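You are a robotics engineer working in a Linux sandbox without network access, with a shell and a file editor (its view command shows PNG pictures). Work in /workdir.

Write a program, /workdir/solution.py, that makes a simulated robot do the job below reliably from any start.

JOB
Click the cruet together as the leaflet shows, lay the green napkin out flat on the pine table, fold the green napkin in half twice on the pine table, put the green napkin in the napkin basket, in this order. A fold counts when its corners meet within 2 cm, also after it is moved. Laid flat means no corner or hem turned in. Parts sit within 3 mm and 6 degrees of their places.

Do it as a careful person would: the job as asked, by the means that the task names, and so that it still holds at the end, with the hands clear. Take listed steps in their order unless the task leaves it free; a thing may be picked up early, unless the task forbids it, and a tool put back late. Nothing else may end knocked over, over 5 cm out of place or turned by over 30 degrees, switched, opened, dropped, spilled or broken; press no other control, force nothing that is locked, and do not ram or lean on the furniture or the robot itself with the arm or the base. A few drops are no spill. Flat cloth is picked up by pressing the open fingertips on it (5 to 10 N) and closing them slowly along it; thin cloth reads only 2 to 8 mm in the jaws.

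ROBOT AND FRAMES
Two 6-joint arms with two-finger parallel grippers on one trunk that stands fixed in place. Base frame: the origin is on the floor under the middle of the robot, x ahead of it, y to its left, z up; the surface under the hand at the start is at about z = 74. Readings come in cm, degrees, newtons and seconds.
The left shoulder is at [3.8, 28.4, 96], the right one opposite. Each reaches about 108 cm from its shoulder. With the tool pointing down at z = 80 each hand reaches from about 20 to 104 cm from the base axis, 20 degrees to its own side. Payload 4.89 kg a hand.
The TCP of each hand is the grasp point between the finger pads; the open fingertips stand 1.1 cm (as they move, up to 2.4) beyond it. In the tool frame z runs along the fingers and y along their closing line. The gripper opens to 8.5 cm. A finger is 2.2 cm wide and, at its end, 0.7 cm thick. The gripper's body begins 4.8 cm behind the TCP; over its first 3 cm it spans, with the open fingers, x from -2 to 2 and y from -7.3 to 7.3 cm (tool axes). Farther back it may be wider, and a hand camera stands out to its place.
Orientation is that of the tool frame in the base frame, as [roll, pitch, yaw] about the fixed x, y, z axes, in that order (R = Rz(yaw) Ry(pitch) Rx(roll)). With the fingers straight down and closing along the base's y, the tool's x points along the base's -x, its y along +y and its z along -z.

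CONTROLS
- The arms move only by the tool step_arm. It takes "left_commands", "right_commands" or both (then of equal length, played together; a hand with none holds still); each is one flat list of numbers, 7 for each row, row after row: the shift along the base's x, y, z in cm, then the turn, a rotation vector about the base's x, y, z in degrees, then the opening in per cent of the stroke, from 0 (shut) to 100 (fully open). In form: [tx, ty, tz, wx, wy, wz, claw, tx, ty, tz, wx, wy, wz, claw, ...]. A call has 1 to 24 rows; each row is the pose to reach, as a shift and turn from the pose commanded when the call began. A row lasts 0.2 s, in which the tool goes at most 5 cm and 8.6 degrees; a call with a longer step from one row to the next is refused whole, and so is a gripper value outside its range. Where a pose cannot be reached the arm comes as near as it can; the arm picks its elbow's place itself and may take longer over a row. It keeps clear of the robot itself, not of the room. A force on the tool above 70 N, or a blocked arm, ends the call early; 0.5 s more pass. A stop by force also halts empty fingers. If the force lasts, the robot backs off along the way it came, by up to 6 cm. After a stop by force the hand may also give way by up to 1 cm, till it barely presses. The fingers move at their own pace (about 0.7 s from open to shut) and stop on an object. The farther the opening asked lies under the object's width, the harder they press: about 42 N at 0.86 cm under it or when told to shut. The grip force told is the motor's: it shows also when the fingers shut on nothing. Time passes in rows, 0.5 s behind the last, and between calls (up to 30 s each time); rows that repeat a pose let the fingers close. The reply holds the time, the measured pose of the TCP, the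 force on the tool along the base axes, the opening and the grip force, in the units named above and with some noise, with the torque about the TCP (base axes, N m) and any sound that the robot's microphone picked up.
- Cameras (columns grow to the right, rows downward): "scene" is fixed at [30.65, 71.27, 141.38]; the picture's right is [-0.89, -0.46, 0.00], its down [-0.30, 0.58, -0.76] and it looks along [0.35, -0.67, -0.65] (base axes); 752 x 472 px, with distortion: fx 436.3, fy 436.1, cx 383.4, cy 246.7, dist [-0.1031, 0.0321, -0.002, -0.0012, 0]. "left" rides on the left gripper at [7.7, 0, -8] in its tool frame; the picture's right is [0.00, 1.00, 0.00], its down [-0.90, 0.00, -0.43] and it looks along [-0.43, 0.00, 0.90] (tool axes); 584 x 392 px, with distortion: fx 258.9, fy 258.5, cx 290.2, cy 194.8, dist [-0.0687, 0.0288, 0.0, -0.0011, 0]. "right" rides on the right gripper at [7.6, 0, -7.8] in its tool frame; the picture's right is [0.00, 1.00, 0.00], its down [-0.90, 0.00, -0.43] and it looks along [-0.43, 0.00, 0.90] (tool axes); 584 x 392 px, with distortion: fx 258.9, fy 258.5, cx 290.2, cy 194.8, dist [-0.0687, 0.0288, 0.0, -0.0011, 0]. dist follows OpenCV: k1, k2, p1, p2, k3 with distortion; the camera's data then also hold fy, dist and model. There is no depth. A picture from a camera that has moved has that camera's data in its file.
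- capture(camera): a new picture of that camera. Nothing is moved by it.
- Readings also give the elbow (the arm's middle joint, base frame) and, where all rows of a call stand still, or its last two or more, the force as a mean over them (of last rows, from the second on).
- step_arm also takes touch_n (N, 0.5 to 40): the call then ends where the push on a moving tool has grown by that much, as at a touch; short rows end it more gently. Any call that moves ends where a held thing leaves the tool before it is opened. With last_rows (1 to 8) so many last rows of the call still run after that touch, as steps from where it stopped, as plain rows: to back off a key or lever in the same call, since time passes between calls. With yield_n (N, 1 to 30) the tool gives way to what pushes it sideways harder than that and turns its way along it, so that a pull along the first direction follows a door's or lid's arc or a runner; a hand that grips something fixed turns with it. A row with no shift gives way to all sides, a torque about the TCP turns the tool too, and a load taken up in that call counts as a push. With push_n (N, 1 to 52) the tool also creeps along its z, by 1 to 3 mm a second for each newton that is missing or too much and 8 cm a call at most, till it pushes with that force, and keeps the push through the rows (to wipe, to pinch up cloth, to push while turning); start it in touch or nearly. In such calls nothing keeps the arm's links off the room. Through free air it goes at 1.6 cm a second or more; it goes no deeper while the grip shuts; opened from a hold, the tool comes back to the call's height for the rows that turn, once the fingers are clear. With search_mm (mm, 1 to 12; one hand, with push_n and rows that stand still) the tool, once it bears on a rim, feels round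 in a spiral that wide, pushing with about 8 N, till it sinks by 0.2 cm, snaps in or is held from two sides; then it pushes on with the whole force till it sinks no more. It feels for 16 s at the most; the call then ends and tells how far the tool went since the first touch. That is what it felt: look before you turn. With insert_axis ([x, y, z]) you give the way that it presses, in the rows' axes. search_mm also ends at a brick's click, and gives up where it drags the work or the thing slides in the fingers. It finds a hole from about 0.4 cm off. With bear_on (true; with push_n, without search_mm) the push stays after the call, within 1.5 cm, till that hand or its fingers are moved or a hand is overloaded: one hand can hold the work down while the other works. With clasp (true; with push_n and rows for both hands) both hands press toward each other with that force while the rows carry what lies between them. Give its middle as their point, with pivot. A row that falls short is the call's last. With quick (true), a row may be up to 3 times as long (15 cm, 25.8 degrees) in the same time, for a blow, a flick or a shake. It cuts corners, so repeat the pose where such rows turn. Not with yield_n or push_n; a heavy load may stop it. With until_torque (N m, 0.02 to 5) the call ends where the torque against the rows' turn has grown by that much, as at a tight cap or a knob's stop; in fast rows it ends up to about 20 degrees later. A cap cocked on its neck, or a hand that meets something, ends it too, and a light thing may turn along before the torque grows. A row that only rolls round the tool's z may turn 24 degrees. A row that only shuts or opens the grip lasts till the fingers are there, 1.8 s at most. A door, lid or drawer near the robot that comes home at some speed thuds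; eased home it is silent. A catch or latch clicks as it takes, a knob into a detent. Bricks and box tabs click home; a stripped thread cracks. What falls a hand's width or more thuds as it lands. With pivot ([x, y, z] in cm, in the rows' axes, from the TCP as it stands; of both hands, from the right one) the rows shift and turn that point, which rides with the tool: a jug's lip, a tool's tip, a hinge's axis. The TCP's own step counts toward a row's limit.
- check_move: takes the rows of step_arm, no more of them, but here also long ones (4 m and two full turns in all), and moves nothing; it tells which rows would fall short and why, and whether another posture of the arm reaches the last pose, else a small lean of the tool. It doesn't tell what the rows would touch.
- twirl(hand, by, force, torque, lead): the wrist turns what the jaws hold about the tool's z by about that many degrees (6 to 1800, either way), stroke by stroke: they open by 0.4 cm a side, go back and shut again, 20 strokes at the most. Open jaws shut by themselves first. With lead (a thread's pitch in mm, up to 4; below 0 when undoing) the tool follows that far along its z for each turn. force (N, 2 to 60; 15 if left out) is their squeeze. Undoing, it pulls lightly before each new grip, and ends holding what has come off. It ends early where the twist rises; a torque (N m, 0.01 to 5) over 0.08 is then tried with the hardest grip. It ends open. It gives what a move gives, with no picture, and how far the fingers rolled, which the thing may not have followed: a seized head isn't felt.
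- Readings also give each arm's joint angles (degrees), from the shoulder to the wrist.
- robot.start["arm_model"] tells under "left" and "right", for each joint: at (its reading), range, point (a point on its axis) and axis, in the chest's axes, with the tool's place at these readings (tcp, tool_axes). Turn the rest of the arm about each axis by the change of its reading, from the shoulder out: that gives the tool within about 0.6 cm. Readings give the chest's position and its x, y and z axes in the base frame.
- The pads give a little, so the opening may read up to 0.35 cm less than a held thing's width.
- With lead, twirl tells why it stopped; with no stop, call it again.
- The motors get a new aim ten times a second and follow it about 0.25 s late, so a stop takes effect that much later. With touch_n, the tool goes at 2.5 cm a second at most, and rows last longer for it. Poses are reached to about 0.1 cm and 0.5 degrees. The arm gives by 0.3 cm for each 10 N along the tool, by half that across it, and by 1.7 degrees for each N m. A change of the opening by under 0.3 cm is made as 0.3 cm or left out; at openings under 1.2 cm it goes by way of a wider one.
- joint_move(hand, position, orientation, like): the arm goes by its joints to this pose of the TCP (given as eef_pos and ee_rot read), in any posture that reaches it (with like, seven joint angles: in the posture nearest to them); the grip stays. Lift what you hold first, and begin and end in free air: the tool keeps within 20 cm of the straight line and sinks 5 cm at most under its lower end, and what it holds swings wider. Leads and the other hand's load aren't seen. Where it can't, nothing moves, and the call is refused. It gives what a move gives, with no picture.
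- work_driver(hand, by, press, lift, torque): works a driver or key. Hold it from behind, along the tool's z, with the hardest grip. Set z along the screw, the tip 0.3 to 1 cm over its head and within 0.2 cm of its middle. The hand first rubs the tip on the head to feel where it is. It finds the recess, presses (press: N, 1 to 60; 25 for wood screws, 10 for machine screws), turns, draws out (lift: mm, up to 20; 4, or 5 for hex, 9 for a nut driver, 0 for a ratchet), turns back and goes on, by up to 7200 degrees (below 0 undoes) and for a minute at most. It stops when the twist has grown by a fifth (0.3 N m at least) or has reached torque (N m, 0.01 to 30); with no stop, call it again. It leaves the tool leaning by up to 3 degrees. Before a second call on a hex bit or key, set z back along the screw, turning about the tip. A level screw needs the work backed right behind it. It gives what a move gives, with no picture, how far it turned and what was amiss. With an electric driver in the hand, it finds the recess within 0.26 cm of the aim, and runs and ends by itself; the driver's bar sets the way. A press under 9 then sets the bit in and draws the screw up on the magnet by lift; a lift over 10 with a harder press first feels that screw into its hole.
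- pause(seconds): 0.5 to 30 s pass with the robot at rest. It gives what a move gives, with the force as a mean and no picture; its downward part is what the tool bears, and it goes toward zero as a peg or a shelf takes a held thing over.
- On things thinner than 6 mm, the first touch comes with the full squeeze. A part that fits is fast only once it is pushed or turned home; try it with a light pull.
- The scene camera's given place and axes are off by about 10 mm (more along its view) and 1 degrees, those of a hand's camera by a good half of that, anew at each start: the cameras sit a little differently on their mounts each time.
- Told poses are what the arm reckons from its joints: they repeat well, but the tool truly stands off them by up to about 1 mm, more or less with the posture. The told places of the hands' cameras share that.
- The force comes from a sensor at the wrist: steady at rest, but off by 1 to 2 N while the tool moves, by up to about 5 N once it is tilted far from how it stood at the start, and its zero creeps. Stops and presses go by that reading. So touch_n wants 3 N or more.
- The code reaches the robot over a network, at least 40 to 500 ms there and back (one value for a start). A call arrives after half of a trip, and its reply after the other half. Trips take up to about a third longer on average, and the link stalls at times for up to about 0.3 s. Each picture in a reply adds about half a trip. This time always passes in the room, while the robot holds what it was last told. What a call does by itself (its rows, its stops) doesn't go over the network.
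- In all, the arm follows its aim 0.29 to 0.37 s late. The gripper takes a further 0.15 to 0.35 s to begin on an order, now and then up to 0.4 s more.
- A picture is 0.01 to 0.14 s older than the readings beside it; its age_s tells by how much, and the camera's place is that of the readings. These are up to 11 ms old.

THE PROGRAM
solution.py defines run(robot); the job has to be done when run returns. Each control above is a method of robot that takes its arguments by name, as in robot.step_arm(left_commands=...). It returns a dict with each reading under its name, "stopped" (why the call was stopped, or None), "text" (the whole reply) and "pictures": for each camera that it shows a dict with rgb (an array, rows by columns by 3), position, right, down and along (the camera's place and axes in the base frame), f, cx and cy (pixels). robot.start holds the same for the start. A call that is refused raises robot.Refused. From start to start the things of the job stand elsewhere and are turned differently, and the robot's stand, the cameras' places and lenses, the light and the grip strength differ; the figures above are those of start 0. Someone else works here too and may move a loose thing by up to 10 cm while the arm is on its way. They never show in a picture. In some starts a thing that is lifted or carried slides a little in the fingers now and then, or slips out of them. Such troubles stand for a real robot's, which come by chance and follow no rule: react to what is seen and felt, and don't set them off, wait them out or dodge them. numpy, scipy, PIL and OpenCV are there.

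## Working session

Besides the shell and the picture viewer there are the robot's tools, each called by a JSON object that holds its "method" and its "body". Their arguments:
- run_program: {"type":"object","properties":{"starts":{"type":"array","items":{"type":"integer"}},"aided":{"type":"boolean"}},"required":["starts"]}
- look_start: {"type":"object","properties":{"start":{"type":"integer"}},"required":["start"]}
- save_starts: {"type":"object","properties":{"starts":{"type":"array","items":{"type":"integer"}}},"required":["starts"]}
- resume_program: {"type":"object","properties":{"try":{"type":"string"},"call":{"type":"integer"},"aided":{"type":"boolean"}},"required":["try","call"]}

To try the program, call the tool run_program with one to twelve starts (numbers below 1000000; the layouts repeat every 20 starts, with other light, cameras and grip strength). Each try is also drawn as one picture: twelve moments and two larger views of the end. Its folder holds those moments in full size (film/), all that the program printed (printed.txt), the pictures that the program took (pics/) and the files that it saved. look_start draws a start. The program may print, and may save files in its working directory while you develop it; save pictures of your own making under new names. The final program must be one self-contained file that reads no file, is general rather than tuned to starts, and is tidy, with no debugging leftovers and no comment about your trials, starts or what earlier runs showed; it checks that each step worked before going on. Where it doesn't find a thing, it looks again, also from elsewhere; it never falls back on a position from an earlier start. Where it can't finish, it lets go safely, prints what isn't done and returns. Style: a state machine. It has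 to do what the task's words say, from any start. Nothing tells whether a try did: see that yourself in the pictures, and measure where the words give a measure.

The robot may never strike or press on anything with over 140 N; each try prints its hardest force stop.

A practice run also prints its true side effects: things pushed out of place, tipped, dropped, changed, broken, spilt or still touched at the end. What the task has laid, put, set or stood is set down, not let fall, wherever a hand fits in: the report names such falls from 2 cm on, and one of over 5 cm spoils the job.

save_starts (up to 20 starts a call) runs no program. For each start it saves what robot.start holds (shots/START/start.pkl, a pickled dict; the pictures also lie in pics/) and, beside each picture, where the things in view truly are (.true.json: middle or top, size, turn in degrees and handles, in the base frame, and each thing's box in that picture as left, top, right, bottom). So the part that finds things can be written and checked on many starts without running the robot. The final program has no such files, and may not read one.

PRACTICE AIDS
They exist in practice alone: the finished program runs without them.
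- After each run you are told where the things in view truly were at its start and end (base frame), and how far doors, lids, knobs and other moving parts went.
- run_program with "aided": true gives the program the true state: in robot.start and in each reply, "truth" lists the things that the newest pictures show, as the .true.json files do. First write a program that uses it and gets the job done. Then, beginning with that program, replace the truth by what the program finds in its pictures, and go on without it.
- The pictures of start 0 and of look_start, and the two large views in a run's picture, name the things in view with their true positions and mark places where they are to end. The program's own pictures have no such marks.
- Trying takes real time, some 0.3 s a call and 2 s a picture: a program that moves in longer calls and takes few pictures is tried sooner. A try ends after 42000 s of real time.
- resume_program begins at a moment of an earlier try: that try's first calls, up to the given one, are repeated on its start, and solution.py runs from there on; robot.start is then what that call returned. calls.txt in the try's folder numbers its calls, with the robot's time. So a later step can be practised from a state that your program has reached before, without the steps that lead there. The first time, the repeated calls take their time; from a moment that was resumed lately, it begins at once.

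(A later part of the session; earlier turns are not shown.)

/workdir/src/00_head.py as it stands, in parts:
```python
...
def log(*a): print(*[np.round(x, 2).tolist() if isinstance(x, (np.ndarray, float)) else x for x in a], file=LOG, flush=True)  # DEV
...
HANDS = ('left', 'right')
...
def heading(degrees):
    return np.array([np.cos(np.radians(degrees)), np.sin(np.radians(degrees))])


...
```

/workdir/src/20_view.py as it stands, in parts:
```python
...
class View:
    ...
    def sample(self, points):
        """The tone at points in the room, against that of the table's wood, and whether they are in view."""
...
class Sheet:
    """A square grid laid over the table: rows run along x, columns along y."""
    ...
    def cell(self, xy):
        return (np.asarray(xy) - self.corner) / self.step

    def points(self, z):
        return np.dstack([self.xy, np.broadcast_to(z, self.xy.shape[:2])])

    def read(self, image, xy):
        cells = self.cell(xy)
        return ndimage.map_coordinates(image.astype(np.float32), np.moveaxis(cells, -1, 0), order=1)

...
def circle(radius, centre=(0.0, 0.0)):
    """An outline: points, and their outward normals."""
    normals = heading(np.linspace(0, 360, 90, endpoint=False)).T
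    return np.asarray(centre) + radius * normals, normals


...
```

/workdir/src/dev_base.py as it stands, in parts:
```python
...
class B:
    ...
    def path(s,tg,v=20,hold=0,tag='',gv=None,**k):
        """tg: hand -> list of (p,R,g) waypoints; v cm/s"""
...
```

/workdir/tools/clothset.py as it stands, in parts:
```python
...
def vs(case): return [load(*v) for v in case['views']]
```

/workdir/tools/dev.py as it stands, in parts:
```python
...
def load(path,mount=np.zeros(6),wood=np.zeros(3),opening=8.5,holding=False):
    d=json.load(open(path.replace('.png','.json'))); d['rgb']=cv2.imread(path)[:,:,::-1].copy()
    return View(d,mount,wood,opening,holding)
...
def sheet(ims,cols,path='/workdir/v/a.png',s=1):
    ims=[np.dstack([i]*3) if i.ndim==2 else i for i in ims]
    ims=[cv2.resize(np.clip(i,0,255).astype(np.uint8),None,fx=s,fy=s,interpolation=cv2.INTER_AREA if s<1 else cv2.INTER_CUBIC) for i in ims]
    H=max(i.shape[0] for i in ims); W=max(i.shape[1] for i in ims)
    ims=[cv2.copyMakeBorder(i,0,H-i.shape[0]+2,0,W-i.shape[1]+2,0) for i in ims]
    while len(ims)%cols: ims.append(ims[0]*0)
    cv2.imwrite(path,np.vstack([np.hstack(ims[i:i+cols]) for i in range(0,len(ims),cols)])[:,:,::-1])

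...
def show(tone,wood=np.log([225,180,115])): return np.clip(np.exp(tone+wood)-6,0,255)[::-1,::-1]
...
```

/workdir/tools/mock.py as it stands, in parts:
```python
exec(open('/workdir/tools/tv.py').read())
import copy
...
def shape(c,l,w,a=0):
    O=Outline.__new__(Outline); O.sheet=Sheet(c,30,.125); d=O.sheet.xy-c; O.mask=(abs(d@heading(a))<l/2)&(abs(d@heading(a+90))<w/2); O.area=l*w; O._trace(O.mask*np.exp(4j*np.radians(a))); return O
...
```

```bash
cd /workdir && cat src/50_cloth_vision.py src/x10.py src/old_60_cloth.txt src/x12.py
```

```text
# ---------------------------------------------------------------- seeing the napkin

SIZE = 30.0


def greenness(tone):
    return tone[..., 1] - 0.15 - np.maximum(tone[..., 0], tone[..., 2] - 0.48)


def disc(radius):
    return cv2.getStructuringElement(cv2.MORPH_ELLIPSE, (2 * int(round(radius)) + 1,) * 2)


def morph(mask, operation, radius):
    return cv2.morphologyEx(mask.astype(np.uint8), operation, disc(radius)) > 0


def largest(mask):
    labels, count = ndimage.label(mask)
    return labels == 1 + np.argmax(np.bincount(labels.ravel())[1:]) if count else mask > 0


def green_patch(views, sheet):
    """The cells that the napkin roughly covers."""
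    green = blur(greenness(mean_tone(views, sheet.points(TABLE + 0.5))), 0.8) > 0.08
    return largest(morph(green, cv2.MORPH_CLOSE, 1.5 / sheet.step))


def local_mean(image, weights, sigma, spare=1e-9):
    small = lambda layer: cv2.resize(np.float32(layer), None, fx=0.25, fy=0.25, interpolation=cv2.INTER_AREA)
    mean = blur(small(image * weights), sigma / 4) / (blur(small(weights), sigma / 4) + spare)
    return cv2.resize(mean, image.shape[::-1])


class Outline:
    """The napkin's outline on a level, as points at even steps, anticlockwise."""

    STEP = 0.25

    def __init__(self, views, centre, z=TABLE + 0.2):
        self.sheet = sheet = Sheet(centre, 30, 0.125)
        cells = 1 / sheet.step
        samples = [view.sample(sheet.points(z)) for view in views]
        green = sum(seen & (blur(greenness(tone), 1.2) > 0.08) for tone, seen in samples)
        near = morph(largest(morph(green > 0, cv2.MORPH_CLOSE, 1.5 * cells)), cv2.MORPH_DILATE, 1.3 * cells)
        near = ndimage.binary_fill_holes(near)
        core = morph(near, cv2.MORPH_ERODE, 2.3 * cells)
        cloth, known, weave = near.copy(), ~near, 0j * near
        for tone, seen in samples:
            if not (seen & core).any():
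                continue
            cool = blur(tone[..., 1:].mean(-1) - tone[..., 0], 1.0)
            cool -= local_mean(cool, seen & ~near & (np.abs(cool) < 0.16) & (tone[..., 1] > -1.2), 4 * cells, 0.01)
            cloth &= ~seen | (cool > 0.38 * local_mean(cool, seen & core, 2 * cells))
            known |= seen
            bend = blur(tone[..., 0], 0.5 * cells)
            for _ in range(2):
                bend = np.gradient(bend, axis=0) + 1j * np.gradient(bend, axis=1)
            weave += morph(seen, cv2.MORPH_ERODE, cells) * bend ** 2 / (np.abs(bend) + 1e-6)
        cloth = morph(morph(cloth & known, cv2.MORPH_OPEN, 0.15 * cells), cv2.MORPH_CLOSE, 0.9 * cells)
        self.mask = ndimage.binary_fill_holes(largest(cloth))
        self.area = self.mask.sum() * sheet.step ** 2
        self.whole = self.area > 40 and not (morph(self.mask, cv2.MORPH_DILATE, 2) & ~known).any()
        if self.area > 40:
            self._trace(weave * morph(self.mask, cv2.MORPH_ERODE, 0.8 * cells))

    def _trace(self, weave):
        sheet = self.sheet
        self.depth = ndimage.distance_transform_edt(self.mask) * sheet.step
        rim = cv2.findContours(self.mask.astype(np.uint8), cv2.RETR_EXTERNAL, cv2.CHAIN_APPROX_NONE)[0][0]
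        rim = ndimage.gaussian_filter1d(sheet.place(rim[:, 0, ::-1]) @ [1, 1j], 1.5, mode='wrap')
        way = np.r_[0, np.cumsum(np.abs(np.roll(rim, -1) - rim))]
        rim = np.interp(np.arange(0, way[-1], self.STEP), way, np.r_[rim, rim[0]])
        self.points = np.column_stack([rim.real, rim.imag])

        def ahead(length):
            return np.roll(rim, -int(length / self.STEP))

        self.turn = np.angle((ahead(2.5) - ahead(0.5)) / (ahead(-0.5) - ahead(-2.5)), deg=True)
        tangent = np.exp(1j * np.angle(ahead(1.25) - ahead(-1.25)))
        inside = rim + 1.5j * tangent
        parts = [sheet.read(blur(part, 1.1 / sheet.step), np.column_stack([inside.real, inside.imag]))
                 for part in (weave.real, weave.imag, np.abs(weave))]
        self.hemlike = np.clip(((parts[0] + 1j * parts[1]) / tangent ** 4).real / (0.7 * parts[2] + 1e-6), -1, 1)

    def fit(self, length, width):
        """The corners of a rectangle of that size laid on the outline, anticlockwise from a long side."""
        rim = self.points @ [1, 1j]
        chords = np.roll(rim, -16) - rim
        axis = np.exp(0.25j * np.angle((chords ** 4).sum()))
        if np.ptp((rim / axis).real) < np.ptp((rim / axis).imag):
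            axis *= 1j
        local, along = rim / axis, chords / axis
        sides = [np.median((local / out).real[(along / out).imag > 0.7 * np.abs(along)]) for out in (1, 1j, -1, -1j)]
        middle = (sides[0] - sides[2] + 1j * (sides[1] - sides[3])) / 2
        self.extent = np.array([sides[0] + sides[2], sides[1] + sides[3]])
        corners = axis * (middle + np.array([-1 - 1j, 1 - 1j, 1 + 1j, -1 + 1j]).view(float).reshape(4, 2) @ [length / 2, 0.5j * width])
        return np.column_stack([corners.real, corners.imag])

    def corners(self, length, width):
        """The points that stand out farthest toward that rectangle's corners, and the outline's angles there."""
        ideal = self.fit(length, width)
        outward = [unit(ideal[k] - ideal[k - 1]) + unit(ideal[k] - ideal[k - 3]) for k in range(4)]
        points = self.points[np.argmax(self.points @ np.transpose(outward), axis=0)]
        return points, np.array([360 * self.mask[np.linalg.norm(self.sheet.xy - point, axis=-1) < 2.2].mean()
                                 for point in points])

    def nearest(self, point):
        return self.points[np.argmin(np.linalg.norm(self.points - point, axis=1))]

    def cornerness(self):
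        """At the outline's sharp bends, how much they look like the napkin's own corners; elsewhere 0."""
        legs = ndimage.uniform_filter1d(self.hemlike, 10, mode='wrap')
        woven = np.minimum(np.roll(legs, 10), np.roll(legs, -10)).clip(0, 1)
        turn = ndimage.gaussian_filter1d(self.turn, 2, mode='wrap')
        peaks = turn == ndimage.maximum_filter1d(turn, 17, mode='wrap')
        return peaks * ((turn - 35) / 40).clip(0, 1) * (0.3 + 0.7 * woven)

    def grip_at(self, index, sense):
        """Where to pinch next to a point of the outline, and the way from there along the hem."""
        start, first, last = (self.points[(index + sense * steps) % len(self.points)] for steps in (0, 4, 24))
        way = unit(last - first)
        inward = sense * across(way)
        for along, inside in sorted(product((3.2, 3.8, 4.4, 5.0), (1.2, 1.7, 2.2, 2.8)), key=sum):
            point = start + along * way + ((first - start) @ inward + inside) * inward
            if self.sheet.read(self.depth, np.array([point - 2.3 * way, point + 2.3 * way])).min() > 0.6:
                break
        return point, way

    def flaws(self):
        """For a napkin that is nearly flat, its corners that are blunt or drawn in; otherwise None."""
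        points, angles = self.corners(SIZE, SIZE)
        sides = np.linalg.norm(points - np.roll(points, 1, axis=0), axis=1)
        ideal = self.fit(*self.extent.clip(SIZE - 1.2, SIZE))
        off = np.linalg.norm(points - ideal, axis=1)
        log('FLAT?', round(self.area / 900, 3), self.extent, 'sides', sides, 'off', off, 'ang', angles.round())  # DEV
        if self.area < 0.89 * SIZE ** 2 or self.extent.min() < SIZE - 2.2 or sides.min() < SIZE - 5:
            return None
        short = np.minimum(sides, np.roll(sides, -1)) < SIZE - 2.1
        return list(np.flatnonzero((angles > 124) | (short & (off > 0.9))))

    def is_folded(self, length, width):
        """Whether it fills a rectangle of about that size and stands out nowhere."""
        ideal = self.fit(length, width)
        along = unit(ideal[1] - ideal[0])
        bounds = np.ptp(self.points @ np.array([along, across(along)]).T, axis=0)
        filled = self.area / bounds.prod()
        log('FOLDED?', self.extent, bounds, filled)  # DEV
        return filled > 0.8 and (bounds < [length + 1.6, width + 1.6]).all() and (bounds > [length - 4, width - 4]).all()
X=np.array([1.,0]); Y=np.array([0,1.]); Z2=np.zeros(2)
def grab(n,ps,span=3.4):
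    todo=dict(ps)
    for t in range(3):
        ok=n.pinch(todo,span=span+.5*t); log('PINCH',t,{h:n.rig.width(h) for h in todo})
        todo={h:p for h,p in todo.items() if h not in ok}
        if not todo: n.take_line(); return True
        n.unpinch({h:Z2 for h in todo},force=0)
    n.unpinch({h:Z2 for h in HANDS},force=0); return False
def lay(n,way,force,along,slack=1.0):
    o=n.o; n.half-=slack
    n.lead([(n.centre,3,n.angle),(n.centre,22,n.angle),(o+(8 if way>0 else 20)*X,34,90)],speed=18,hold=2)
    n.stretch(29); log('half',n.half); scene(n,'hang')
    if not all(n.holds(h) for h in HANDS): log('LOST')
    if way>0:
        n.lead([(o-4*X,34,90),(o-4*X,5,90)],speed=18,hold=2)
        n.lead([(o+3*X,3,90),(o+29*X,2,90),(o+33*X,1,90)],speed=12)
    else:
        n.lead([(o+42*X,32,90)],lean=(25,0),hold=3)
        n.lead([(o+39*X,28,90)],lean=(20,0),speed=12)
        n.lead([(o+26*X,12,90),(o+14*X,3,90),(o+5*X,1,90)],speed=12)
    scene(n,'held')
    n.unpinch({h:(-SIDE[h]*Y if along else -way*X) for h in HANDS},force=force)
def fold(n,a,b,d,L,span,lean):
    "a,b: left,right pinch points; d: lay direction"
    yaw=yaw_closing(d)
    ys={'left':yaw,'right':yaw} if abs(yaw)<45 else {'left':yaw_closing(d,-90),'right':yaw_closing(d,90)}
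    if not grab(n,{'left':Pinch(a,ys['left']),'right':Pinch(b,ys['right'])},span): return False
    c,an=n.centre,n.angle
    n.lead([(c,L+1,an)],speed=10); n.lead([(c-8*d,L+1,an)],speed=10,hold=3); scene(n,'lifted')
    put(n,c-8*d,d,L,lean); return True
def put(n,c,d,L,lean,z=0):
    an=n.angle
    n.lead([(c+5*d,z+.8*L,an)],speed=10); n.lead([(c+(L+2)*d,z+1.5,an),(c+(L+3)*d,z+1,an)],lean=-lean*d,speed=10,hold=1)
    r=n.rig; r.move({h:[Pose(opening=1.6)] for h in HANDS},hold=2)
    r.move({h:[Pose(r.aim[h].pos-4*r.aim[h].rot[:,2]),Pose(r.aim[h].pos-4*r.aim[h].rot[:,2]+6*UP)] for h in HANDS},speed=8)
@guarded
def run(robot):
    job,r,n,L=setup(robot); var={3:0,5:1,9:2,14:3,15:4,0:5,4:6,8:7}[L]
    along=var in(0,1,2,3,4); force=(4,4,0,2,7,4,4,0)[var]
    c=see(n,'start'); c4=c[3]
    B=c4+((8,-11.2),(11,-12.5),(15,-13.3),(5,-8.6))[var%4]
    if not grab(n,{'left':Pinch(c4+[2.4,-1.6],-80),'right':Pinch(B,-50)}): return
    n.turns={'left':-170,'right':-110}
    lay(n,-1,force,False,1.5)
    for it in range(3):
        c=see(n,f'lay{it}'); m=c.mean(0)
        sides=[norm(c[i]-c[i-1]) for i in range(4)]
        if it and min(sides)>29 and TRUTH['green napkin']['lies_open']>.97: break
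        best=None
        for i in range(4):
            a,b=c[i],c[(i+1)%4]; out=unit(across(b-a)); out=out if out@((a+b)/2-m)>0 else -out
            sc=min(norm(b-a),29.5)+1.5*out[0]
            if best is None or sc>best[0]: best=(sc,a,b,out)
        _,a,b,out=best; way=1 if out[0]>-.5 else -1
        if (a-b)@across(out)*way<0: a,b=b,a
        u=unit(a-b); turn=wrap(bearing(out)-(0 if way>0 else 180))
        log('HEM',a-n.o,b-n.o,out,way,turn)
        if along: ps={'left':Pinch(a-2.4*u-1.3*out,turn,-u),'right':Pinch(b+2.4*u-1.3*out,turn,u)}
        else: ps={'left':Pinch(a-1.3*u-2.4*out,yaw_closing(out,turn-90),-out),'right':Pinch(b+1.3*u-2.4*out,yaw_closing(out,turn+90),-out)}
        ps={h:p._replace(yaw=wrap(p.yaw,180) if abs(p.yaw)>135 else p.yaw) for h,p in ps.items()}
        if not grab(n,ps): return
        lay(n,way,force,along)
    else: c=see(n,'lay3')
    m=c.mean(0); sides=[norm(c[i]-c[i-1]) for i in range(4)]
    if min(sides)<26: return
    mids=[(c[i]+c[i-1])/2 for i in range(4)]; mids.sort(key=lambda p:p[0]); a,b=mids[0],mids[-1]; u=unit(b-a)
    span=(3.4,2.4)[var%2]; lean=(30,30,0,0)[var%4]
    if not fold(n,a+1.5*u,b-1.5*u,across(u),15,span,lean): return
    fy=n.centre; c=see(n,'fold1'); c=c[np.argsort(c[:,0])]; near,far=c[:2].mean(0),c[2:].mean(0); u=unit(far-near); v=across(u)
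    log('GAP1',norm(c[0]-c[1]),norm(c[2]-c[3])); mid=(near+far)/2
    if not fold(n,mid+13.2*v,mid+1.6*v,u,15,span,lean): return
    c=see(n,'fold2'); log('GAP2',max(norm(p-q) for p in c for q in c))
    k=c.mean(0)
    if not grab(n,{'left':Pinch(k+13*u+13*v,yaw_closing(u,-90)),'right':Pinch(k+13*u+1.6*v,yaw_closing(u,90))},3.4): return
    bc=n.basket.centre
    n.lead([(n.centre-5*u,9,n.angle),(n.centre-12*u,21,n.angle),(bc-9*X,21,90)],speed=12,hold=3); scene(n,'over')
    n.lead([(bc-8*X,16,90)],speed=8,hold=2); put(n,bc-10*X,X,14,0,.5)
    c=see(n,'basket',bc); log('GAP3',max(norm(p-q) for p in c for q in c),c-bc)


# ---------------------------------------------------------------- handling the napkin


# still: the way from the point to the finger that stays where it is while the other one closes, or zero.
Pinch = namedtuple('Pinch', 'point yaw still', defaults=(np.zeros(2),))


def tips_at(point, rot, opening=None, width=0.0):
    """The pose that brings the fingertips to a point."""
    return Pose(np.asarray(point, float) - tip(width) * rot[:, 2], rot, opening)


def reaching(hand, point, yaw, lean=(0.0, 0.0), opening=None, level=False):
    """The pose with the fingertips at a point, leaning away from the shoulder as far as the arm needs.
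    With level, it leans only so that both fingertips stay equally high."""
    outward = unit(point[:2] - [6.0, 42.0 * SIDE[hand]])
    if level:
        outward = heading(yaw) * np.sign(heading(yaw) @ outward)
    poses = [tips_at(point, down(yaw, lean=lean + extra * outward), opening, opening or 0.0) for extra in range(0, 41, 2)]
    return next((pose for pose in poses if reach_margin(hand, pose.pos, pose.rot) > 1.5), poses[-1])


def pinch_poses(pinches, height, opening):
    return {h: reaching(h, at(p.point, height), p.yaw, opening=opening, level=True) for h, p in pinches.items()}


class Hands:
    """Pinches cloth and carries it by the line between the two hands."""

    SPAN = 4.5

    def __init__(self, rig):
        self.rig = rig

    def holds(self, hand):
        return 0.025 < self.rig.width(hand) < 1.6 and self.rig.grip(hand) > 10

    def tips(self, hand):
        pos, rot, opening = self.rig.aim[hand]
        return pos + tip(opening) * rot[:, 2]

    def come_down(self, pinches, opening, floor=TABLE):
        """Bring the fingertips to just over their points, the hands closing in from both sides."""
        rig = self.rig
        if max(norm(self.tips(h)[:2] - p.point) for h, p in pinches.items()) > 6:
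            apart = {h: p._replace(point=p.point + 7 * unit(p.point - np.mean([q.point for q in pinches.values()], 0)))
                     for h, p in pinches.items()}
            rig.travel({h: within_reach(h, tips_at(at(p.point, floor + 10), down(p.yaw), opening)) for h, p in apart.items()},
                       above=floor + 12, hold=0)
        high, low = (pinch_poses(pinches, floor + z, opening) for z in (6, 0.7))
        return rig.move({h: [high[h], high[h], low[h]] for h in pinches}, speed=14, hold=1)

    def pinch(self, pinches, span=SPAN, force=7, floor=TABLE, pace=3.6):
        """Press the open fingertips on the cloth and close them along it. Returns the hands that hold it."""
        rig = self.rig
        if self.come_down(pinches, span, floor):
            return []
        rig.move({h: [Pose()] for h in pinches}, hold=2, push_n=force)
        rig.move({h: [Pose(rig.aim[h].pos + at(p.still * (span - 0.55) / 2, 0), None, 0.55)] for h, p in pinches.items()},
                 jaw_speed=pace, push_n=force)
        rig.move({h: [Pose(opening=0.0)] for h in pinches}, hold=1)
        rig.move({h: [Pose(rig.pos(h) + 0.8 * UP)] for h in pinches}, speed=5, hold=2)
        return [h for h in pinches if self.holds(h)]

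    def set_down(self, hands, force):
        rig = self.rig
        rig.move({h: [reaching(h, at(self.tips(h), TABLE + 0.4), yaw_of(rig.aim[h].rot), level=True)] for h in hands}, speed=6)
        if force:
            rig.move({h: [Pose()] for h in hands}, hold=1, push_n=force)

    def rise(self, hands, height=8):
        rig = self.rig
        rig.move({h: [Pose(rig.pos(h) - height * rig.aim[h].rot[:, 2])] for h in hands}, speed=12)

    def unpinch(self, stills, span=SPAN, force=4):
        """Set the fingertips down and open them along the cloth, which draws the pinched ridge flat."""
        rig = self.rig
        self.set_down(stills, force)
        rig.move({h: [Pose(rig.aim[h].pos - at(still * span / 2, 0), None, span)] for h, still in stills.items()},
                 jaw_speed=3.6, hold=2, **({'push_n': force} if force else {}))
        self.rise(stills)

    def take_line(self):
        left, right = self.tips('left'), self.tips('right')
        self.centre, self.angle, self.half = (left + right)[:2] / 2, bearing(left - right), norm((left - right)[:2]) / 2
        self.turns = {h: yaw_of(self.rig.aim[h].rot) - self.angle for h in HANDS}
        self.height = left[2] - TABLE

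    def lead(self, stations, lean=(0, 0), **options):
        """Move the held line through stations: its middle, its height over the table and its bearing."""
        paths = {h: [] for h in HANDS}
        for centre, height, angle in stations:
            count = 1 + int(abs(angle - self.angle) / 20)
            for share in np.arange(1, count + 1) / count:
                now = [old + share * (np.asarray(new) - old) for old, new in
                       ((self.centre, centre), (self.height, height), (self.angle, angle))]
                for h in HANDS:
                    point = at(now[0] + SIDE[h] * self.half * heading(now[2]), TABLE + now[1])
                    paths[h].append(reaching(h, point, now[2] + self.turns[h], lean))
            self.centre, self.height, self.angle = np.asarray(centre, float), height, angle
        return self.rig.move(paths, **options)

    def stretch(self, length):
        """Draw the held line just taut."""
        self.half = length / 2
        self.lead([(self.centre, self.height, self.angle)], speed=1.5, touch_n=2.5)
        pull = (self.rig.force('right') - self.rig.force('left'))[:2] @ heading(self.angle) / 2
        self.half = norm(self.tips('left') - self.tips('right')) / 2 - 0.1 - 0.05 * max(pull, 0)
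@guarded
def run(robot):
    r,n=again(robot); o=n.o; scene(n,'flat'); f,e=fit(corners()[:,:2]); log(f-o,e)
    mids=sorted([(f[i]+f[i-1])/2 for i in range(4)],key=lambda p:p[1]); b,a=mids[0],mids[-1]; u=unit(a-b); an=bearing(u)
    if not grab(n,{'left':Pinch(a-1.6*u,an-180),'right':Pinch(b+1.6*u,an)},4.5): return
    n.lead([(n.centre,17,n.angle),(o-3*X,17,90)],speed=10,hold=2); scene(n,'lifted')
    n.lead([(o-3*X,2,90),(o+3*X,1.5,90),(o+24*X,1,90)],speed=10); scene(n,'put')
    r.move({h:[Pose(opening=1.6)] for h in HANDS},hold=2); n.rise(HANDS,6)
    c=see(n,'fold1'); r.park('left')
    for side,sp,fo in ((-1,4.5,7),(1,6.5,12)):
        c=corners()[:,:2]; c=c[np.argsort(side*c[:,1])[2:]]; k=np.array([c[:,0].max()+2,c[:,1].mean()-side*(sp/2+1.5)]); h='left' if side>0 else 'right'
        if grab(n,{h:Pinch(k,0)},sp,fo):
            r.shift(h,5*UP,speed=8,hold=1); scene(n,'lifted test'); n.unpinch({h:Z2},span=sp+1); scene(n,'put test')
        r.park(h)
    see(n,'end')
```

```bash
cd /workdir && cat tools/ev2.py tools/crop.py tools/mont.py tools/top.py src/xl.py src/x16.py tools/build.py; ls runs/021_start54 runs/021_start54/pics | head -80
```

```text
import sys,glob,re
# one line per state: open share etc.
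for d in sorted(glob.glob(f'/workdir/runs/{sys.argv[1]}_start*'),key=lambda d:int(d.split('start')[1])):
    out=[]; on=False
    for l in open(d+'/log.txt'):
        if 'begin_napkin' in l: on=True
        if not on: continue
        if l.startswith('STATE') and l.split()[1] not in('check_flat','begin_napkin'): out.append('|'+l.split()[1].replace('lay_out','L').replace('fold_','f'))
        elif l.startswith('PINCH'): out.append('p'+'/'.join(re.findall(r': ([\d.-]+)',l)))
        elif l.startswith('STRETCH'): out.append('s%d'%float(l.split()[1]))
        elif l.startswith('TRAIL'): out.append(l.strip())
        elif l.startswith('NAP seen'):
            op=float(l.split('open')[1].split()[0]); dd=eval(l.split(' d ')[1].split(' lane')[0].replace('np.float64',''))
            out.append(f'={op}'+(f'({dd[1]})' if dd[1]<5 and dd[2]>20 else f'[{dd[-1]}]' if dd[-1]<9 else ''))
        elif 'Error' in l or 'CLOSE' in l or 'fell short' in l or 'blocked' in l or 'force' in l and l[0]=='#' and 'stopped' in l: out.append('!'+l.strip()[:4]+l.strip()[-45:])
        elif l.startswith('#'): t=l.split()[1]
    print(d.split('start')[1],t,' '.join(out))
import sys,cv2,glob,numpy as np
# crop.py run cols name[:x0:y0:w] ... -> v/a.png, 400x300 tiles
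run=glob.glob(f'runs/{sys.argv[1]}*')[0]; cols=int(sys.argv[2]); ims=[]
for s in sys.argv[3:]:
    p=s.split(':'); f=sorted(glob.glob(f'{run}/pics/{p[0]}*.png'))[0]; im=cv2.imread(f)
    x,y,w=map(int,p[1:]) if len(p)>1 else ((290,110,200) if 'scene' in f else (120,20,340))
    t=cv2.resize(im[y:y+w*3//4,x:x+w],(400,300),interpolation=cv2.INTER_CUBIC); cv2.putText(t,p[0],(4,14),0,.5,(255,255,0),1); ims.append(t)
while len(ims)%cols: ims.append(ims[0]*0)
cv2.imwrite('v/a.png',np.vstack([np.hstack(ims[i:i+cols]) for i in range(0,len(ims),cols)]))
import sys,cv2,glob,numpy as np,os
# usage: mont.py run cols scale names...
run=glob.glob(f'runs/{sys.argv[1]}*')[0]; cols=int(sys.argv[2]); s=float(sys.argv[3])
fs=[]
for n in sys.argv[4:]: fs+=sorted(glob.glob(f'{run}/pics/{n}*.png')) or sorted(glob.glob(f'{run}/{n}*.png'))
ims=[]
for f in fs:
    im=cv2.imread(f); k=s*584/im.shape[1]; im=cv2.resize(im,None,fx=k,fy=k,interpolation=cv2.INTER_AREA if k<1 else cv2.INTER_CUBIC)
    cv2.putText(im,os.path.basename(f)[:-4],(4,14),0,.5,(255,255,0),1); ims.append(im)
H=max(i.shape[0] for i in ims); W=max(i.shape[1] for i in ims)
ims=[cv2.copyMakeBorder(i,0,H-i.shape[0],0,W-i.shape[1],0) for i in ims]
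while len(ims)%cols: ims.append(ims[0]*0)
cv2.imwrite('v/a.png',np.vstack([np.hstack(ims[i:i+cols]) for i in range(0,len(ims),cols)]))
# top.py run cols first last [hand]: orthophotos of the napkin lane
exec(open('/workdir/tools/dev.py').read())
def lane(run):
    T=truth0(int(run.split('start')[1])); return np.array([T['pine table']['top'][0]-41,T['napkin basket']['centre'][1]-32])
def cv(run,h):
    m,w=pickle.load(open(f'/workdir/runs/{run}/cal.pkl','rb')); fs=sorted(glob.glob(f'/workdir/runs/{run}/pics/*_{h}.png'))
    return fs,lambda f:load(f,m[h],w[h])
if __name__=='__main__':
    ims=[]
    for run in sys.argv[2].split(','):
        fs,ld=cv(run,'left'); fs=fs[9:]
        for f in fs:
            sh=Sheet(lane(run)+[19,0],21,.14); t,seen=ld(f).sample(sh.points(74.2)); im=np.ascontiguousarray(show(t).astype(np.uint8)); cv2.putText(im,run[-3:]+' '+f[-12:-4],(3,12),0,.45,(0,0,255),1); ims.append(im)
    sheet(ims,int(sys.argv[1]))
LAY={(87.5, -20.5, -4): 0, (87.5, -35.5, 134): 1, (82.5, -30.5, -163): 2, (77.5, -20.5, 118): 3, (72.5, -30.5, 33): 4, (77.5, -20.5, 92): 5, (82.5, -25.5, -32): 6, (72.5, -30.5, 107): 7, (92.5, -35.5, -114): 8, (77.5, -35.5, -48): 9, (72.5, -35.5, 63): 10, (72.5, -30.5, -113): 11, (82.5, -25.5, 72): 12, (82.5, -25.5, 90): 13, (77.5, -20.5, -20): 14, (77.5, -25.5, -65): 15, (92.5, -30.5, 60): 16, (82.5, -20.5, -87): 17, (82.5, -15.5, 7): 18, (92.5, -25.5, 46): 19}
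def layout(): return LAY[(*TRUTH['pine table']['top'][:2],round(_yaw0))]
_begin=Job.begin_napkin; _cal=Job.calibrate
def calibrate(self):
    global _yaw0; _yaw0=TRUTH['cruet stand']['yaw']; return _cal(self)
def begin_napkin(self):
    VAR.update(variant(layout())); log('VAR',VAR); return _begin(self)
Job.begin_napkin=begin_napkin; Job.calibrate=calibrate
_run=run
def run(robot):
    try: _run(robot)
    except Exception as e:
        import traceback; log(traceback.format_exc()); print('ERR',repr(e)[:200])
SKIP=560
def variant(L):
    k=[0,3,4,5,7,8,9,14,15,16,18,19].index(L)
    return dict(on1=(0,2)[k%2],span=(7.5,8,6.5)[k%3],force=(8,8,10,6)[k%4] if k%3!=1 else 8,shallow=k in(2,7,9),height=(1,2.5)[k//2%2],lean=(0,15)[k//3%2],on2=(3,0,4)[k//4],
        stow=((1,5.5,-1),(.5,6,1),(-.8,6.5,0),(1.5,6.5,0))[(k+k//4)%4])
import sys,glob,re
# build.py [final | experiment files...]
mods=sorted(glob.glob('/workdir/src/[0-9][0-9]_*.py'))
s=''.join(open(m).read() for m in mods)
if sys.argv[1:]==['final']:
    s=''.join(l for l in s.splitlines(True) if not l.rstrip().endswith('# DEV'))
    s=re.sub(r'\n{4,}','\n\n\n',s); s=re.sub(r'\n\n\n(    def |TABLE)',r'\n\n\1',s).rstrip()+'\n'
else:
    for x in sys.argv[1:]: s+='\n'+open('/workdir/src/'+x+'.py').read()
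open('/workdir/solution.py','w').write(s)
compile(s,'solution.py','exec'); print(len(s.splitlines()),'lines')
runs/021_start54:
cal.pkl
calls.txt
film
film.png
log.txt
pics
printed.txt
solution.py

runs/021_start54/pics:
000_left.json
000_left.png
000_right.json
000_right.png
000_scene.json
000_scene.png
002_left.json
002_left.png
003_right.json
003_right.png
007_left.json
007_left.png
009_left.json
009_left.png
012_left.json
012_left.png
014_left.json
014_left.png
017_left.json
017_left.png
019_left.json
019_left.png
023_right.json
023_right.png
026_right.json
026_right.png
028_right.json
028_right.png
031_right.json
031_right.png
033_right.json
033_right.png
036_right.json
036_right.png
039_right.json
039_right.png
041_right.json
041_right.png
044_right.json
044_right.png
046_right.json
046_right.png
049_right.json
049_right.png
052_right.json
052_right.png
067_right.json
067_right.png
070_right.json
070_right.png
072_left.json
072_left.png
073_right.json
073_right.png
097_left.json
097_left.png
098_right.json
098_right.png
135_left.json
135_left.png
136_right.json
136_right.png
153_left.json
153_left.png
154_right.json
154_right.png
161_left.json
161_left.png
162_right.json
```

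```bash
cd /workdir
sed -i "s/ or 'force' in l and l\[0\]=='#' and 'stopped' in l//" tools/ev2.py; python3 tools/ev2.py 021; cat tools/dev.py | head -40; cat tools/clothset.py tools/tv.py
```

```text
40 t=399.7 =0.38 |L p0.2/0.2 s12 =0.22 |L p0.4/0.12 s15 =0.34 |L |shake_out p0.0 p0.2 TRAIL ['right'] =0.35 |L p0.2/0.0 p0.2 s16 =0.28 |L p0.2/0.2 s13 =0.26 |L |shake_out p0.72 TRAIL ['right']
43 t=610.5 =0.38 |L p0.63/0.18 p0.18 s12 =0.2 |L p0.0/1.15 p0.0 p0.0 =0.22 |L |shake_out p0.22 TRAIL ['left'] =0.36 |L p0.22/0.18 s14 =0.39 |L p0.18/0.18 s18 =0.54 |L p0.18/0.18 s18 =0.78 |L p0.18/0.18 s18 =0.81 |L p0.18/0.18 s18 =0.79 |L p0.18/0.18 s18 =0.48 |L |shake_out p0.15 TRAIL ['right'] =0.31 |L p0.18/0.22 s22 =0.49 |L p0.18/0.0 p0.78 p0.67 =0.44
44 t=574.8 =0.38 |L |shake_out p0.2 TRAIL ['right'] =0.28 |L p0.2/0.24 s13 =0.57 |L p0.2/0.2 s20 =0.7 |L p0.2/0.2 s14 =0.48 |L |shake_out p0.2 TRAIL ['right'] =0.22 |L p0.32/0.2 p0.32 s16 =0.4 |L p0.0/0.2 p0.32 p0.16 s16 =0.4 |L |shake_out p0.2 TRAIL ['right'] =0.38 |L p0.2/0.36 p0.2 s14 =0.36 |L p0.2/0.24 s26 =0.59
45 t=578.7 =0.38 |L p0.64/0.68 p0.2/0.24 s12 =0.2 |L p0.32/0.24 s16 =0.34 |L |shake_out p0.56 p0.32 TRAIL ['right'] =0.29 |L p0.2/0.2 s23 =0.63 |L p0.2/0.2 s18 =0.8 |L p0.2/0.2 s18 =0.33 |L |shake_out p0.2 TRAIL ['right'] =0.33 |L p0.2/0.2 s20 =0.37 |L p0.2/0.2 s18 =0.31 |L |shake_out p0.24 TRAIL ['right'] =0.36 |L p0.16/0.2 s26 =0.56
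47 t=581.9 =0.38 |L p0.19/0.19 s12 =0.28 |L p0.19/0.19 s16 =0.32 |L |shake_out p0.48 p0.56 p0.64 =0.28 |L p0.19/0.19 s16 =0.68 |L p0.19/0.19 s18 =0.48 |L |shake_out p0.19 TRAIL ['right'] =0.25 |L p0.16/0.24 s13 =0.35 |L p0.16/0.19 s20 =0.54 |L p0.0/0.19 p0.67 p0.61 =0.51 |L |shake_out p0.19 TRAIL ['right'] =0.28
48 t=577.5 =0.38 |L p0.2/0.2 s13 =0.27 |L p0.47/0.2 p0.35 s13 =0.45 |L p0.2/0.2 s23 =0.49 |L p0.2/0.12 s22 =0.66 |L p0.2/0.2 s14 =0.7 |L p0.2/0.23 s14 =0.54 |L |shake_out p0.2 TRAIL ['right'] =0.34 |L p0.66/0.31 p0.31 s13 =0.24 |L p0.31/0.39 p0.23 s16 =0.4
49 t=579.2 =0.38 |L p0.2/0.2 s12 =0.28 |L p0.24/0.0 p0.15 s16 =0.57 |L p0.15/0.2 s21 =0.83 |L p0.2/0.2 s18 =0.71 |L p0.2/0.24 s14 =0.71 |L p0.2/0.2 s14 =0.64 |L |shake_out p0.15 TRAIL ['right'] =0.27 |L p0.24/0.15 s22 =0.44 |L p0.2/0.2 s18 =0.82 |L p0.2/0.2 s18 =0.79 |L p0.2/0.0 p0.2 s19 =0.38
54 t=581.0 =0.38 |L p0.21/0.21 s12 =0.22 |L p0.32/0.63 p0.0 p0.67 s13 TRAIL ['right'] =0.28 |L |shake_out p0.27 TRAIL ['right'] =0.26 |L !#126.85] F[0.7, 0.4, -0.2] w4.51 g0.1  fell short !#12933] F[1.3, -0.6, -0.3] w8.53 g0.0  fell short =0.26 |L |shake_out p0.0 p0.21 TRAIL ['right'] =0.34 |L p0.21/0.23 s15 =0.64 |L p0.21/0.21 s18 =0.8 |L p0.21/0.21 s18 =0.83 |L p0.21/0.21 s18 =0.82 |L p0.0/0.21 p0.21 s18 =0.8 |L p0.21/0.21 s18 =0.82
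55 t=597.5 =0.38 |L p0.2/0.15 s13 =0.25 |L p0.2/0.2 s18 =0.79 |L p0.2/0.2 s18 =0.47 |L |shake_out p0.15 TRAIL ['right'] =0.41 |L p0.15/0.28 s13 =0.24 |L p0.2/0.24 s17 =0.63 |L p0.76/0.24 p0.08/0.2 s16 =0.78 |L p0.15/0.2 s18 =0.82 |L p0.2/0.2 s18 =0.83 |L p0.2/0.2 s18 =0.8 |L p0.2/0.2 s18 =0.34 |L |shake_out p0.2 TRAIL ['left'] =0.3
56 t=612.1 =0.38 |L p0.2/0.2 s12 =0.28 |L p0.2/0.16 s13 =0.64 |L p0.2/0.2 s18 =0.8 |L p0.2/0.2 s18 =0.28(2.7) |L |shake_out p0.2 p0.2 TRAIL ['right'] =0.44 |L p0.16/0.23 s20 =0.71 |L p0.2/0.2 s16 =0.42 |L |shake_out p0.23 TRAIL ['right'] =0.35 |L p0.2/0.2 s13 =0.49 |L p0.2/0.29 s18 =0.39 |L |shake_out p0.23 TRAIL ['right'] =0.3 |L p0.2/0.36 p0.72 p0.36 s13 =0.45
58 t=599.2 =0.33 |L p0.17/0.17 s13 =0.17 |L p0.21/0.32 s11 !TOO ray([39.        , -6.24228532, 78.88341667])] TRAIL ['left', 'right'] !#91 77.4] F[0.9, -7.9, 1.0] w3.0 g0.0  fell short !TOO ([ 59.51135186, -12.5473997 , 105.36883271])] !#95 .25] F[0.5, 0.1, -0.2] w8.53 g0.1  fell short =0.42 |L p0.32/0.17 p0.21 s13 =0.31 |L |shake_out p0.21 TRAIL ['left'] =0.27 |L p0.21/0.23 s13 =0.48 |L p0.44/0.17 p1.36 s20 =0.57 |L p0.21/0.21 s18 =0.76 |L p0.21/0.08 TRAIL ['left'] =0.38 |L |shake_out p0.17 TRAIL ['left'] =0.28
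59 t=624.3 =0.38 |L p0.43/0.19 p0.32 p0.24 s12 =0.25 |L p0.16/0.24 s26 =0.56 |L p0.19/0.16 s23 =0.31 |L |shake_out p0.19 TRAIL ['right'] =0.58 |L p0.19/0.19 s18 =0.7 |L p0.19/0.19 s18 =0.75 |L p0.19/0.19 s18 =0.77 |L p0.19/0.19 s18 =0.76 |L p0.19/0.19 s18 =0.78 |L p0.19/0.19 s18 =0.59 |L |shake_out p0.19 TRAIL ['right'] =0.31 |L p0.24/0.49 p0.49 p0.27 s13 =0.36
import sys,glob,json,os,types,pickle,numpy as np,cv2
_s=''.join(open(m).read() for m in sorted(glob.glob('/workdir/src/[0-9][0-9]_*.py'))).replace("open('log.txt', 'w')","__import__('sys').stdout if __import__('os').environ.get('V') else open('/dev/null','w')")
exec(compile(_s,'sol','exec'),globals())
def load(path,mount=np.zeros(6),wood=np.zeros(3),opening=8.5,holding=False):
    d=json.load(open(path.replace('.png','.json'))); d['rgb']=cv2.imread(path)[:,:,::-1].copy()
    return View(d,mount,wood,opening,holding)
def truth0(i):
    th={}
    for c in ('scene','left','right'):
        for t in json.load(open(f'/workdir/shots/{i%20}/pics/000_{c}.true.json'))['things']: th[t['name']]=t
    return th
def sheet(ims,cols,path='/workdir/v/a.png',s=1):
    ims=[np.dstack([i]*3) if i.ndim==2 else i for i in ims]
    ims=[cv2.resize(np.clip(i,0,255).astype(np.uint8),None,fx=s,fy=s,interpolation=cv2.INTER_AREA if s<1 else cv2.INTER_CUBIC) for i in ims]
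    H=max(i.shape[0] for i in ims); W=max(i.shape[1] for i in ims)
    ims=[cv2.copyMakeBorder(i,0,H-i.shape[0]+2,0,W-i.shape[1]+2,0) for i in ims]
    while len(ims)%cols: ims.append(ims[0]*0)
    cv2.imwrite(path,np.vstack([np.hstack(ims[i:i+cols]) for i in range(0,len(ims),cols)])[:,:,::-1])

np.set_printoptions(precision=2,suppress=True,linewidth=200)
def show(tone,wood=np.log([225,180,115])): return np.clip(np.exp(tone+wood)-6,0,255)[::-1,::-1]
def heat(m,lo=0,hi=1): return cv2.applyColorMap(np.clip((np.asarray(m,float)[::-1,::-1]-lo)/(hi-lo)*255,0,255).astype(np.uint8),cv2.COLORMAP_VIRIDIS)[:,:,::-1]
def views(run,h):
    m,w=pickle.load(open('/workdir/v/cal.pkl','rb'))[run,h]
    return [load(f,m,w) for f in sorted(glob.glob(f'/workdir/runs/{run}/pics/*_{h}.png'))]
RUNS=[(f'012_start{i}',i) for i in (3,21,22,24,25,26,27,38)]
# pairs of calibrated views of the napkin with truth, from the runs' logs
exec(open('/workdir/tools/top.py').read().split("if __name__")[0])
import re,ast
def cases(run):
    m,w=pickle.load(open(f'/workdir/runs/{run}/cal.pkl','rb')); out=[]; pics=[]
    fs={h:sorted(glob.glob(f'/workdir/runs/{run}/pics/*_{h}.png'))[1:] for h in HANDS}; k={h:0 for h in HANDS}
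    for l in open(f'/workdir/runs/{run}/log.txt'):
        if l.startswith('   pic'):
            h=l.split()[2]
            if h in HANDS and k[h]<len(fs[h]): pics.append((h,fs[h][k[h]])); k[h]+=1
        elif l.startswith('NAP') and pics:
            c=np.array(ast.literal_eval(l[l.index('[['):l.index(']]')+2])); op=float(l.split('open')[1].split()[0])
            out.append(dict(run=run,tag=l.split()[1],views=[(f,m[h],w[h]) for h,f in pics],c=c+[*lane(run),74],open=op,o=lane(run))); pics=[]
        elif l.startswith('#'): pics=[]
    return out
def vs(case): return [load(*v) for v in case['views']]
exec(open('/workdir/tools/clothset.py').read())
def draw(c,O,V,half=21):
    sh=Sheet(c.get('at',c['o']+[19,0]),half,half/150); t,seen=V[0].sample(sh.points(74.2))
    if len(V)>1: t2,s2=V[1].sample(sh.points(74.2)); t=np.where((seen&((sh.xy[...,1]>c['o'][1]-5)|~s2))[...,None],t,t2)
    im=np.ascontiguousarray(show(t).astype(np.uint8)); cv2.putText(im,f"{c['run'][1:3]}.{c['run'].split('t')[-1]} {c['tag']} {c['open']} a{O.area/900:.2f} {'' if O.whole else 'CUT'}",(3,12),0,.45,(0,0,255),1)
    px=lambda p:tuple(int(x) for x in (im.shape[0]-1-sh.cell(p[:2]))[::-1].round())
    for i,p in enumerate(c['c']): cv2.circle(im,px(p),2,(0,0,255),-1)
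    if O.area>40:
        for p,h in zip(O.points,O.hemlike): cv2.circle(im,px(p),0,(0,0,0) if h>.3 else (255,0,0),-1)
    return im,px
def allcases(): return [c for s in (0,3,4,5,8,9,14,15) for c in cases(f'016_start{s}')]+[c for s in (3,4,9) for c in cases(f'015_start{s}')]
```

```bash
cd /workdir && grep -h "half" runs/015_start{3,4,5,8,9}/log.txt | head -30; cat > tools/seq.py <<'E'
# seq.py run_start cols first count: top views of each look with truth corners and grips
exec(open('/workdir/tools/tv.py').read())
def cases2(run):
    m,w=pickle.load(open(f'/workdir/runs/{run}/cal.pkl','rb')); out=[]; pics=[]
    fs={h:sorted(glob.glob(f'/workdir/runs/{run}/pics/*_{h}.png'))[1:] for h in HANDS}; k={h:0 for h in HANDS}
    for l in open(f'/workdir/runs/{run}/log.txt'):
        if l.startswith('   pic'):
            h=l.split()[2]
            if h in HANDS and k[h]<len(fs[h]): pics.append((h,fs[h][k[h]])); k[h]+=1
        elif l.startswith('NAP seen') and pics:
            c=np.array(ast.literal_eval(l[l.index('[['):l.index(']]')+2])); op=float(l.split('open')[1].split()[0]); o=np.array(ast.literal_eval(l.split('lane')[1].strip()))
            out.append(dict(run=run,tag='',views=[(f,m[h],w[h]) for h,f in pics],c=c+[*o,74],open=op,o=o,grips=[])); pics=[]
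        elif l.startswith('GRIPS') and out: out[-1]['grips']=ast.literal_eval(l[l.index('[['):].strip())
        elif l.startswith('#'): pics=[]
    return out
def tile(c,half=21):
    V=vs(c); sh=Sheet(c['o']+[19,0],half,half/150); t,seen=V[0].sample(sh.points(74.2))
    if len(V)>1: t2,s2=V[1].sample(sh.points(74.2)); t=np.where((seen&((sh.xy[...,1]>c['o'][1]-5)|~s2))[...,None],t,t2)
    im=np.ascontiguousarray(show(t).astype(np.uint8)); cv2.putText(im,f"{c['run'].split('t')[-1]} {os.path.basename(c['views'][0][0])[:3]} {c['open']}",(3,12),0,.45,(0,0,255),1)
    px=lambda p:tuple(int(x) for x in (im.shape[0]-1-sh.cell(np.asarray(p)[:2]))[::-1].round())
    for i,p in enumerate(c['c']): cv2.circle(im,px(p),2,(0,0,255),-1); cv2.putText(im,str(i+1),px(p),0,.4,(0,0,255),1)
    for g in c['grips']:
        p=c['o']+g[:2]; d=heading(g[2]+90)*2.25; cv2.line(im,px(p-d),px(p+d),(255,0,0),2)
    return im
if __name__=='__main__':
    ims=[]
    for a in sys.argv[2:]:
        p=a.split(':'); C=cases2(p[0]); ims+=[tile(c) for c in (C[int(p[1]):int(p[2])] if len(p)>1 else C)]
    sheet(ims,int(sys.argv[1]))
E
python3 tools/seq.py 4 021_start54:5:12 021_start55:0:5
```

```text
half 5.56
half 11.11
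half 11.07
half 11.1
half 8.76
half 12.31
half 12.99
half 12.99
half 7.77
half 8.46
half 10.45
half 10.38
half 9.91
```

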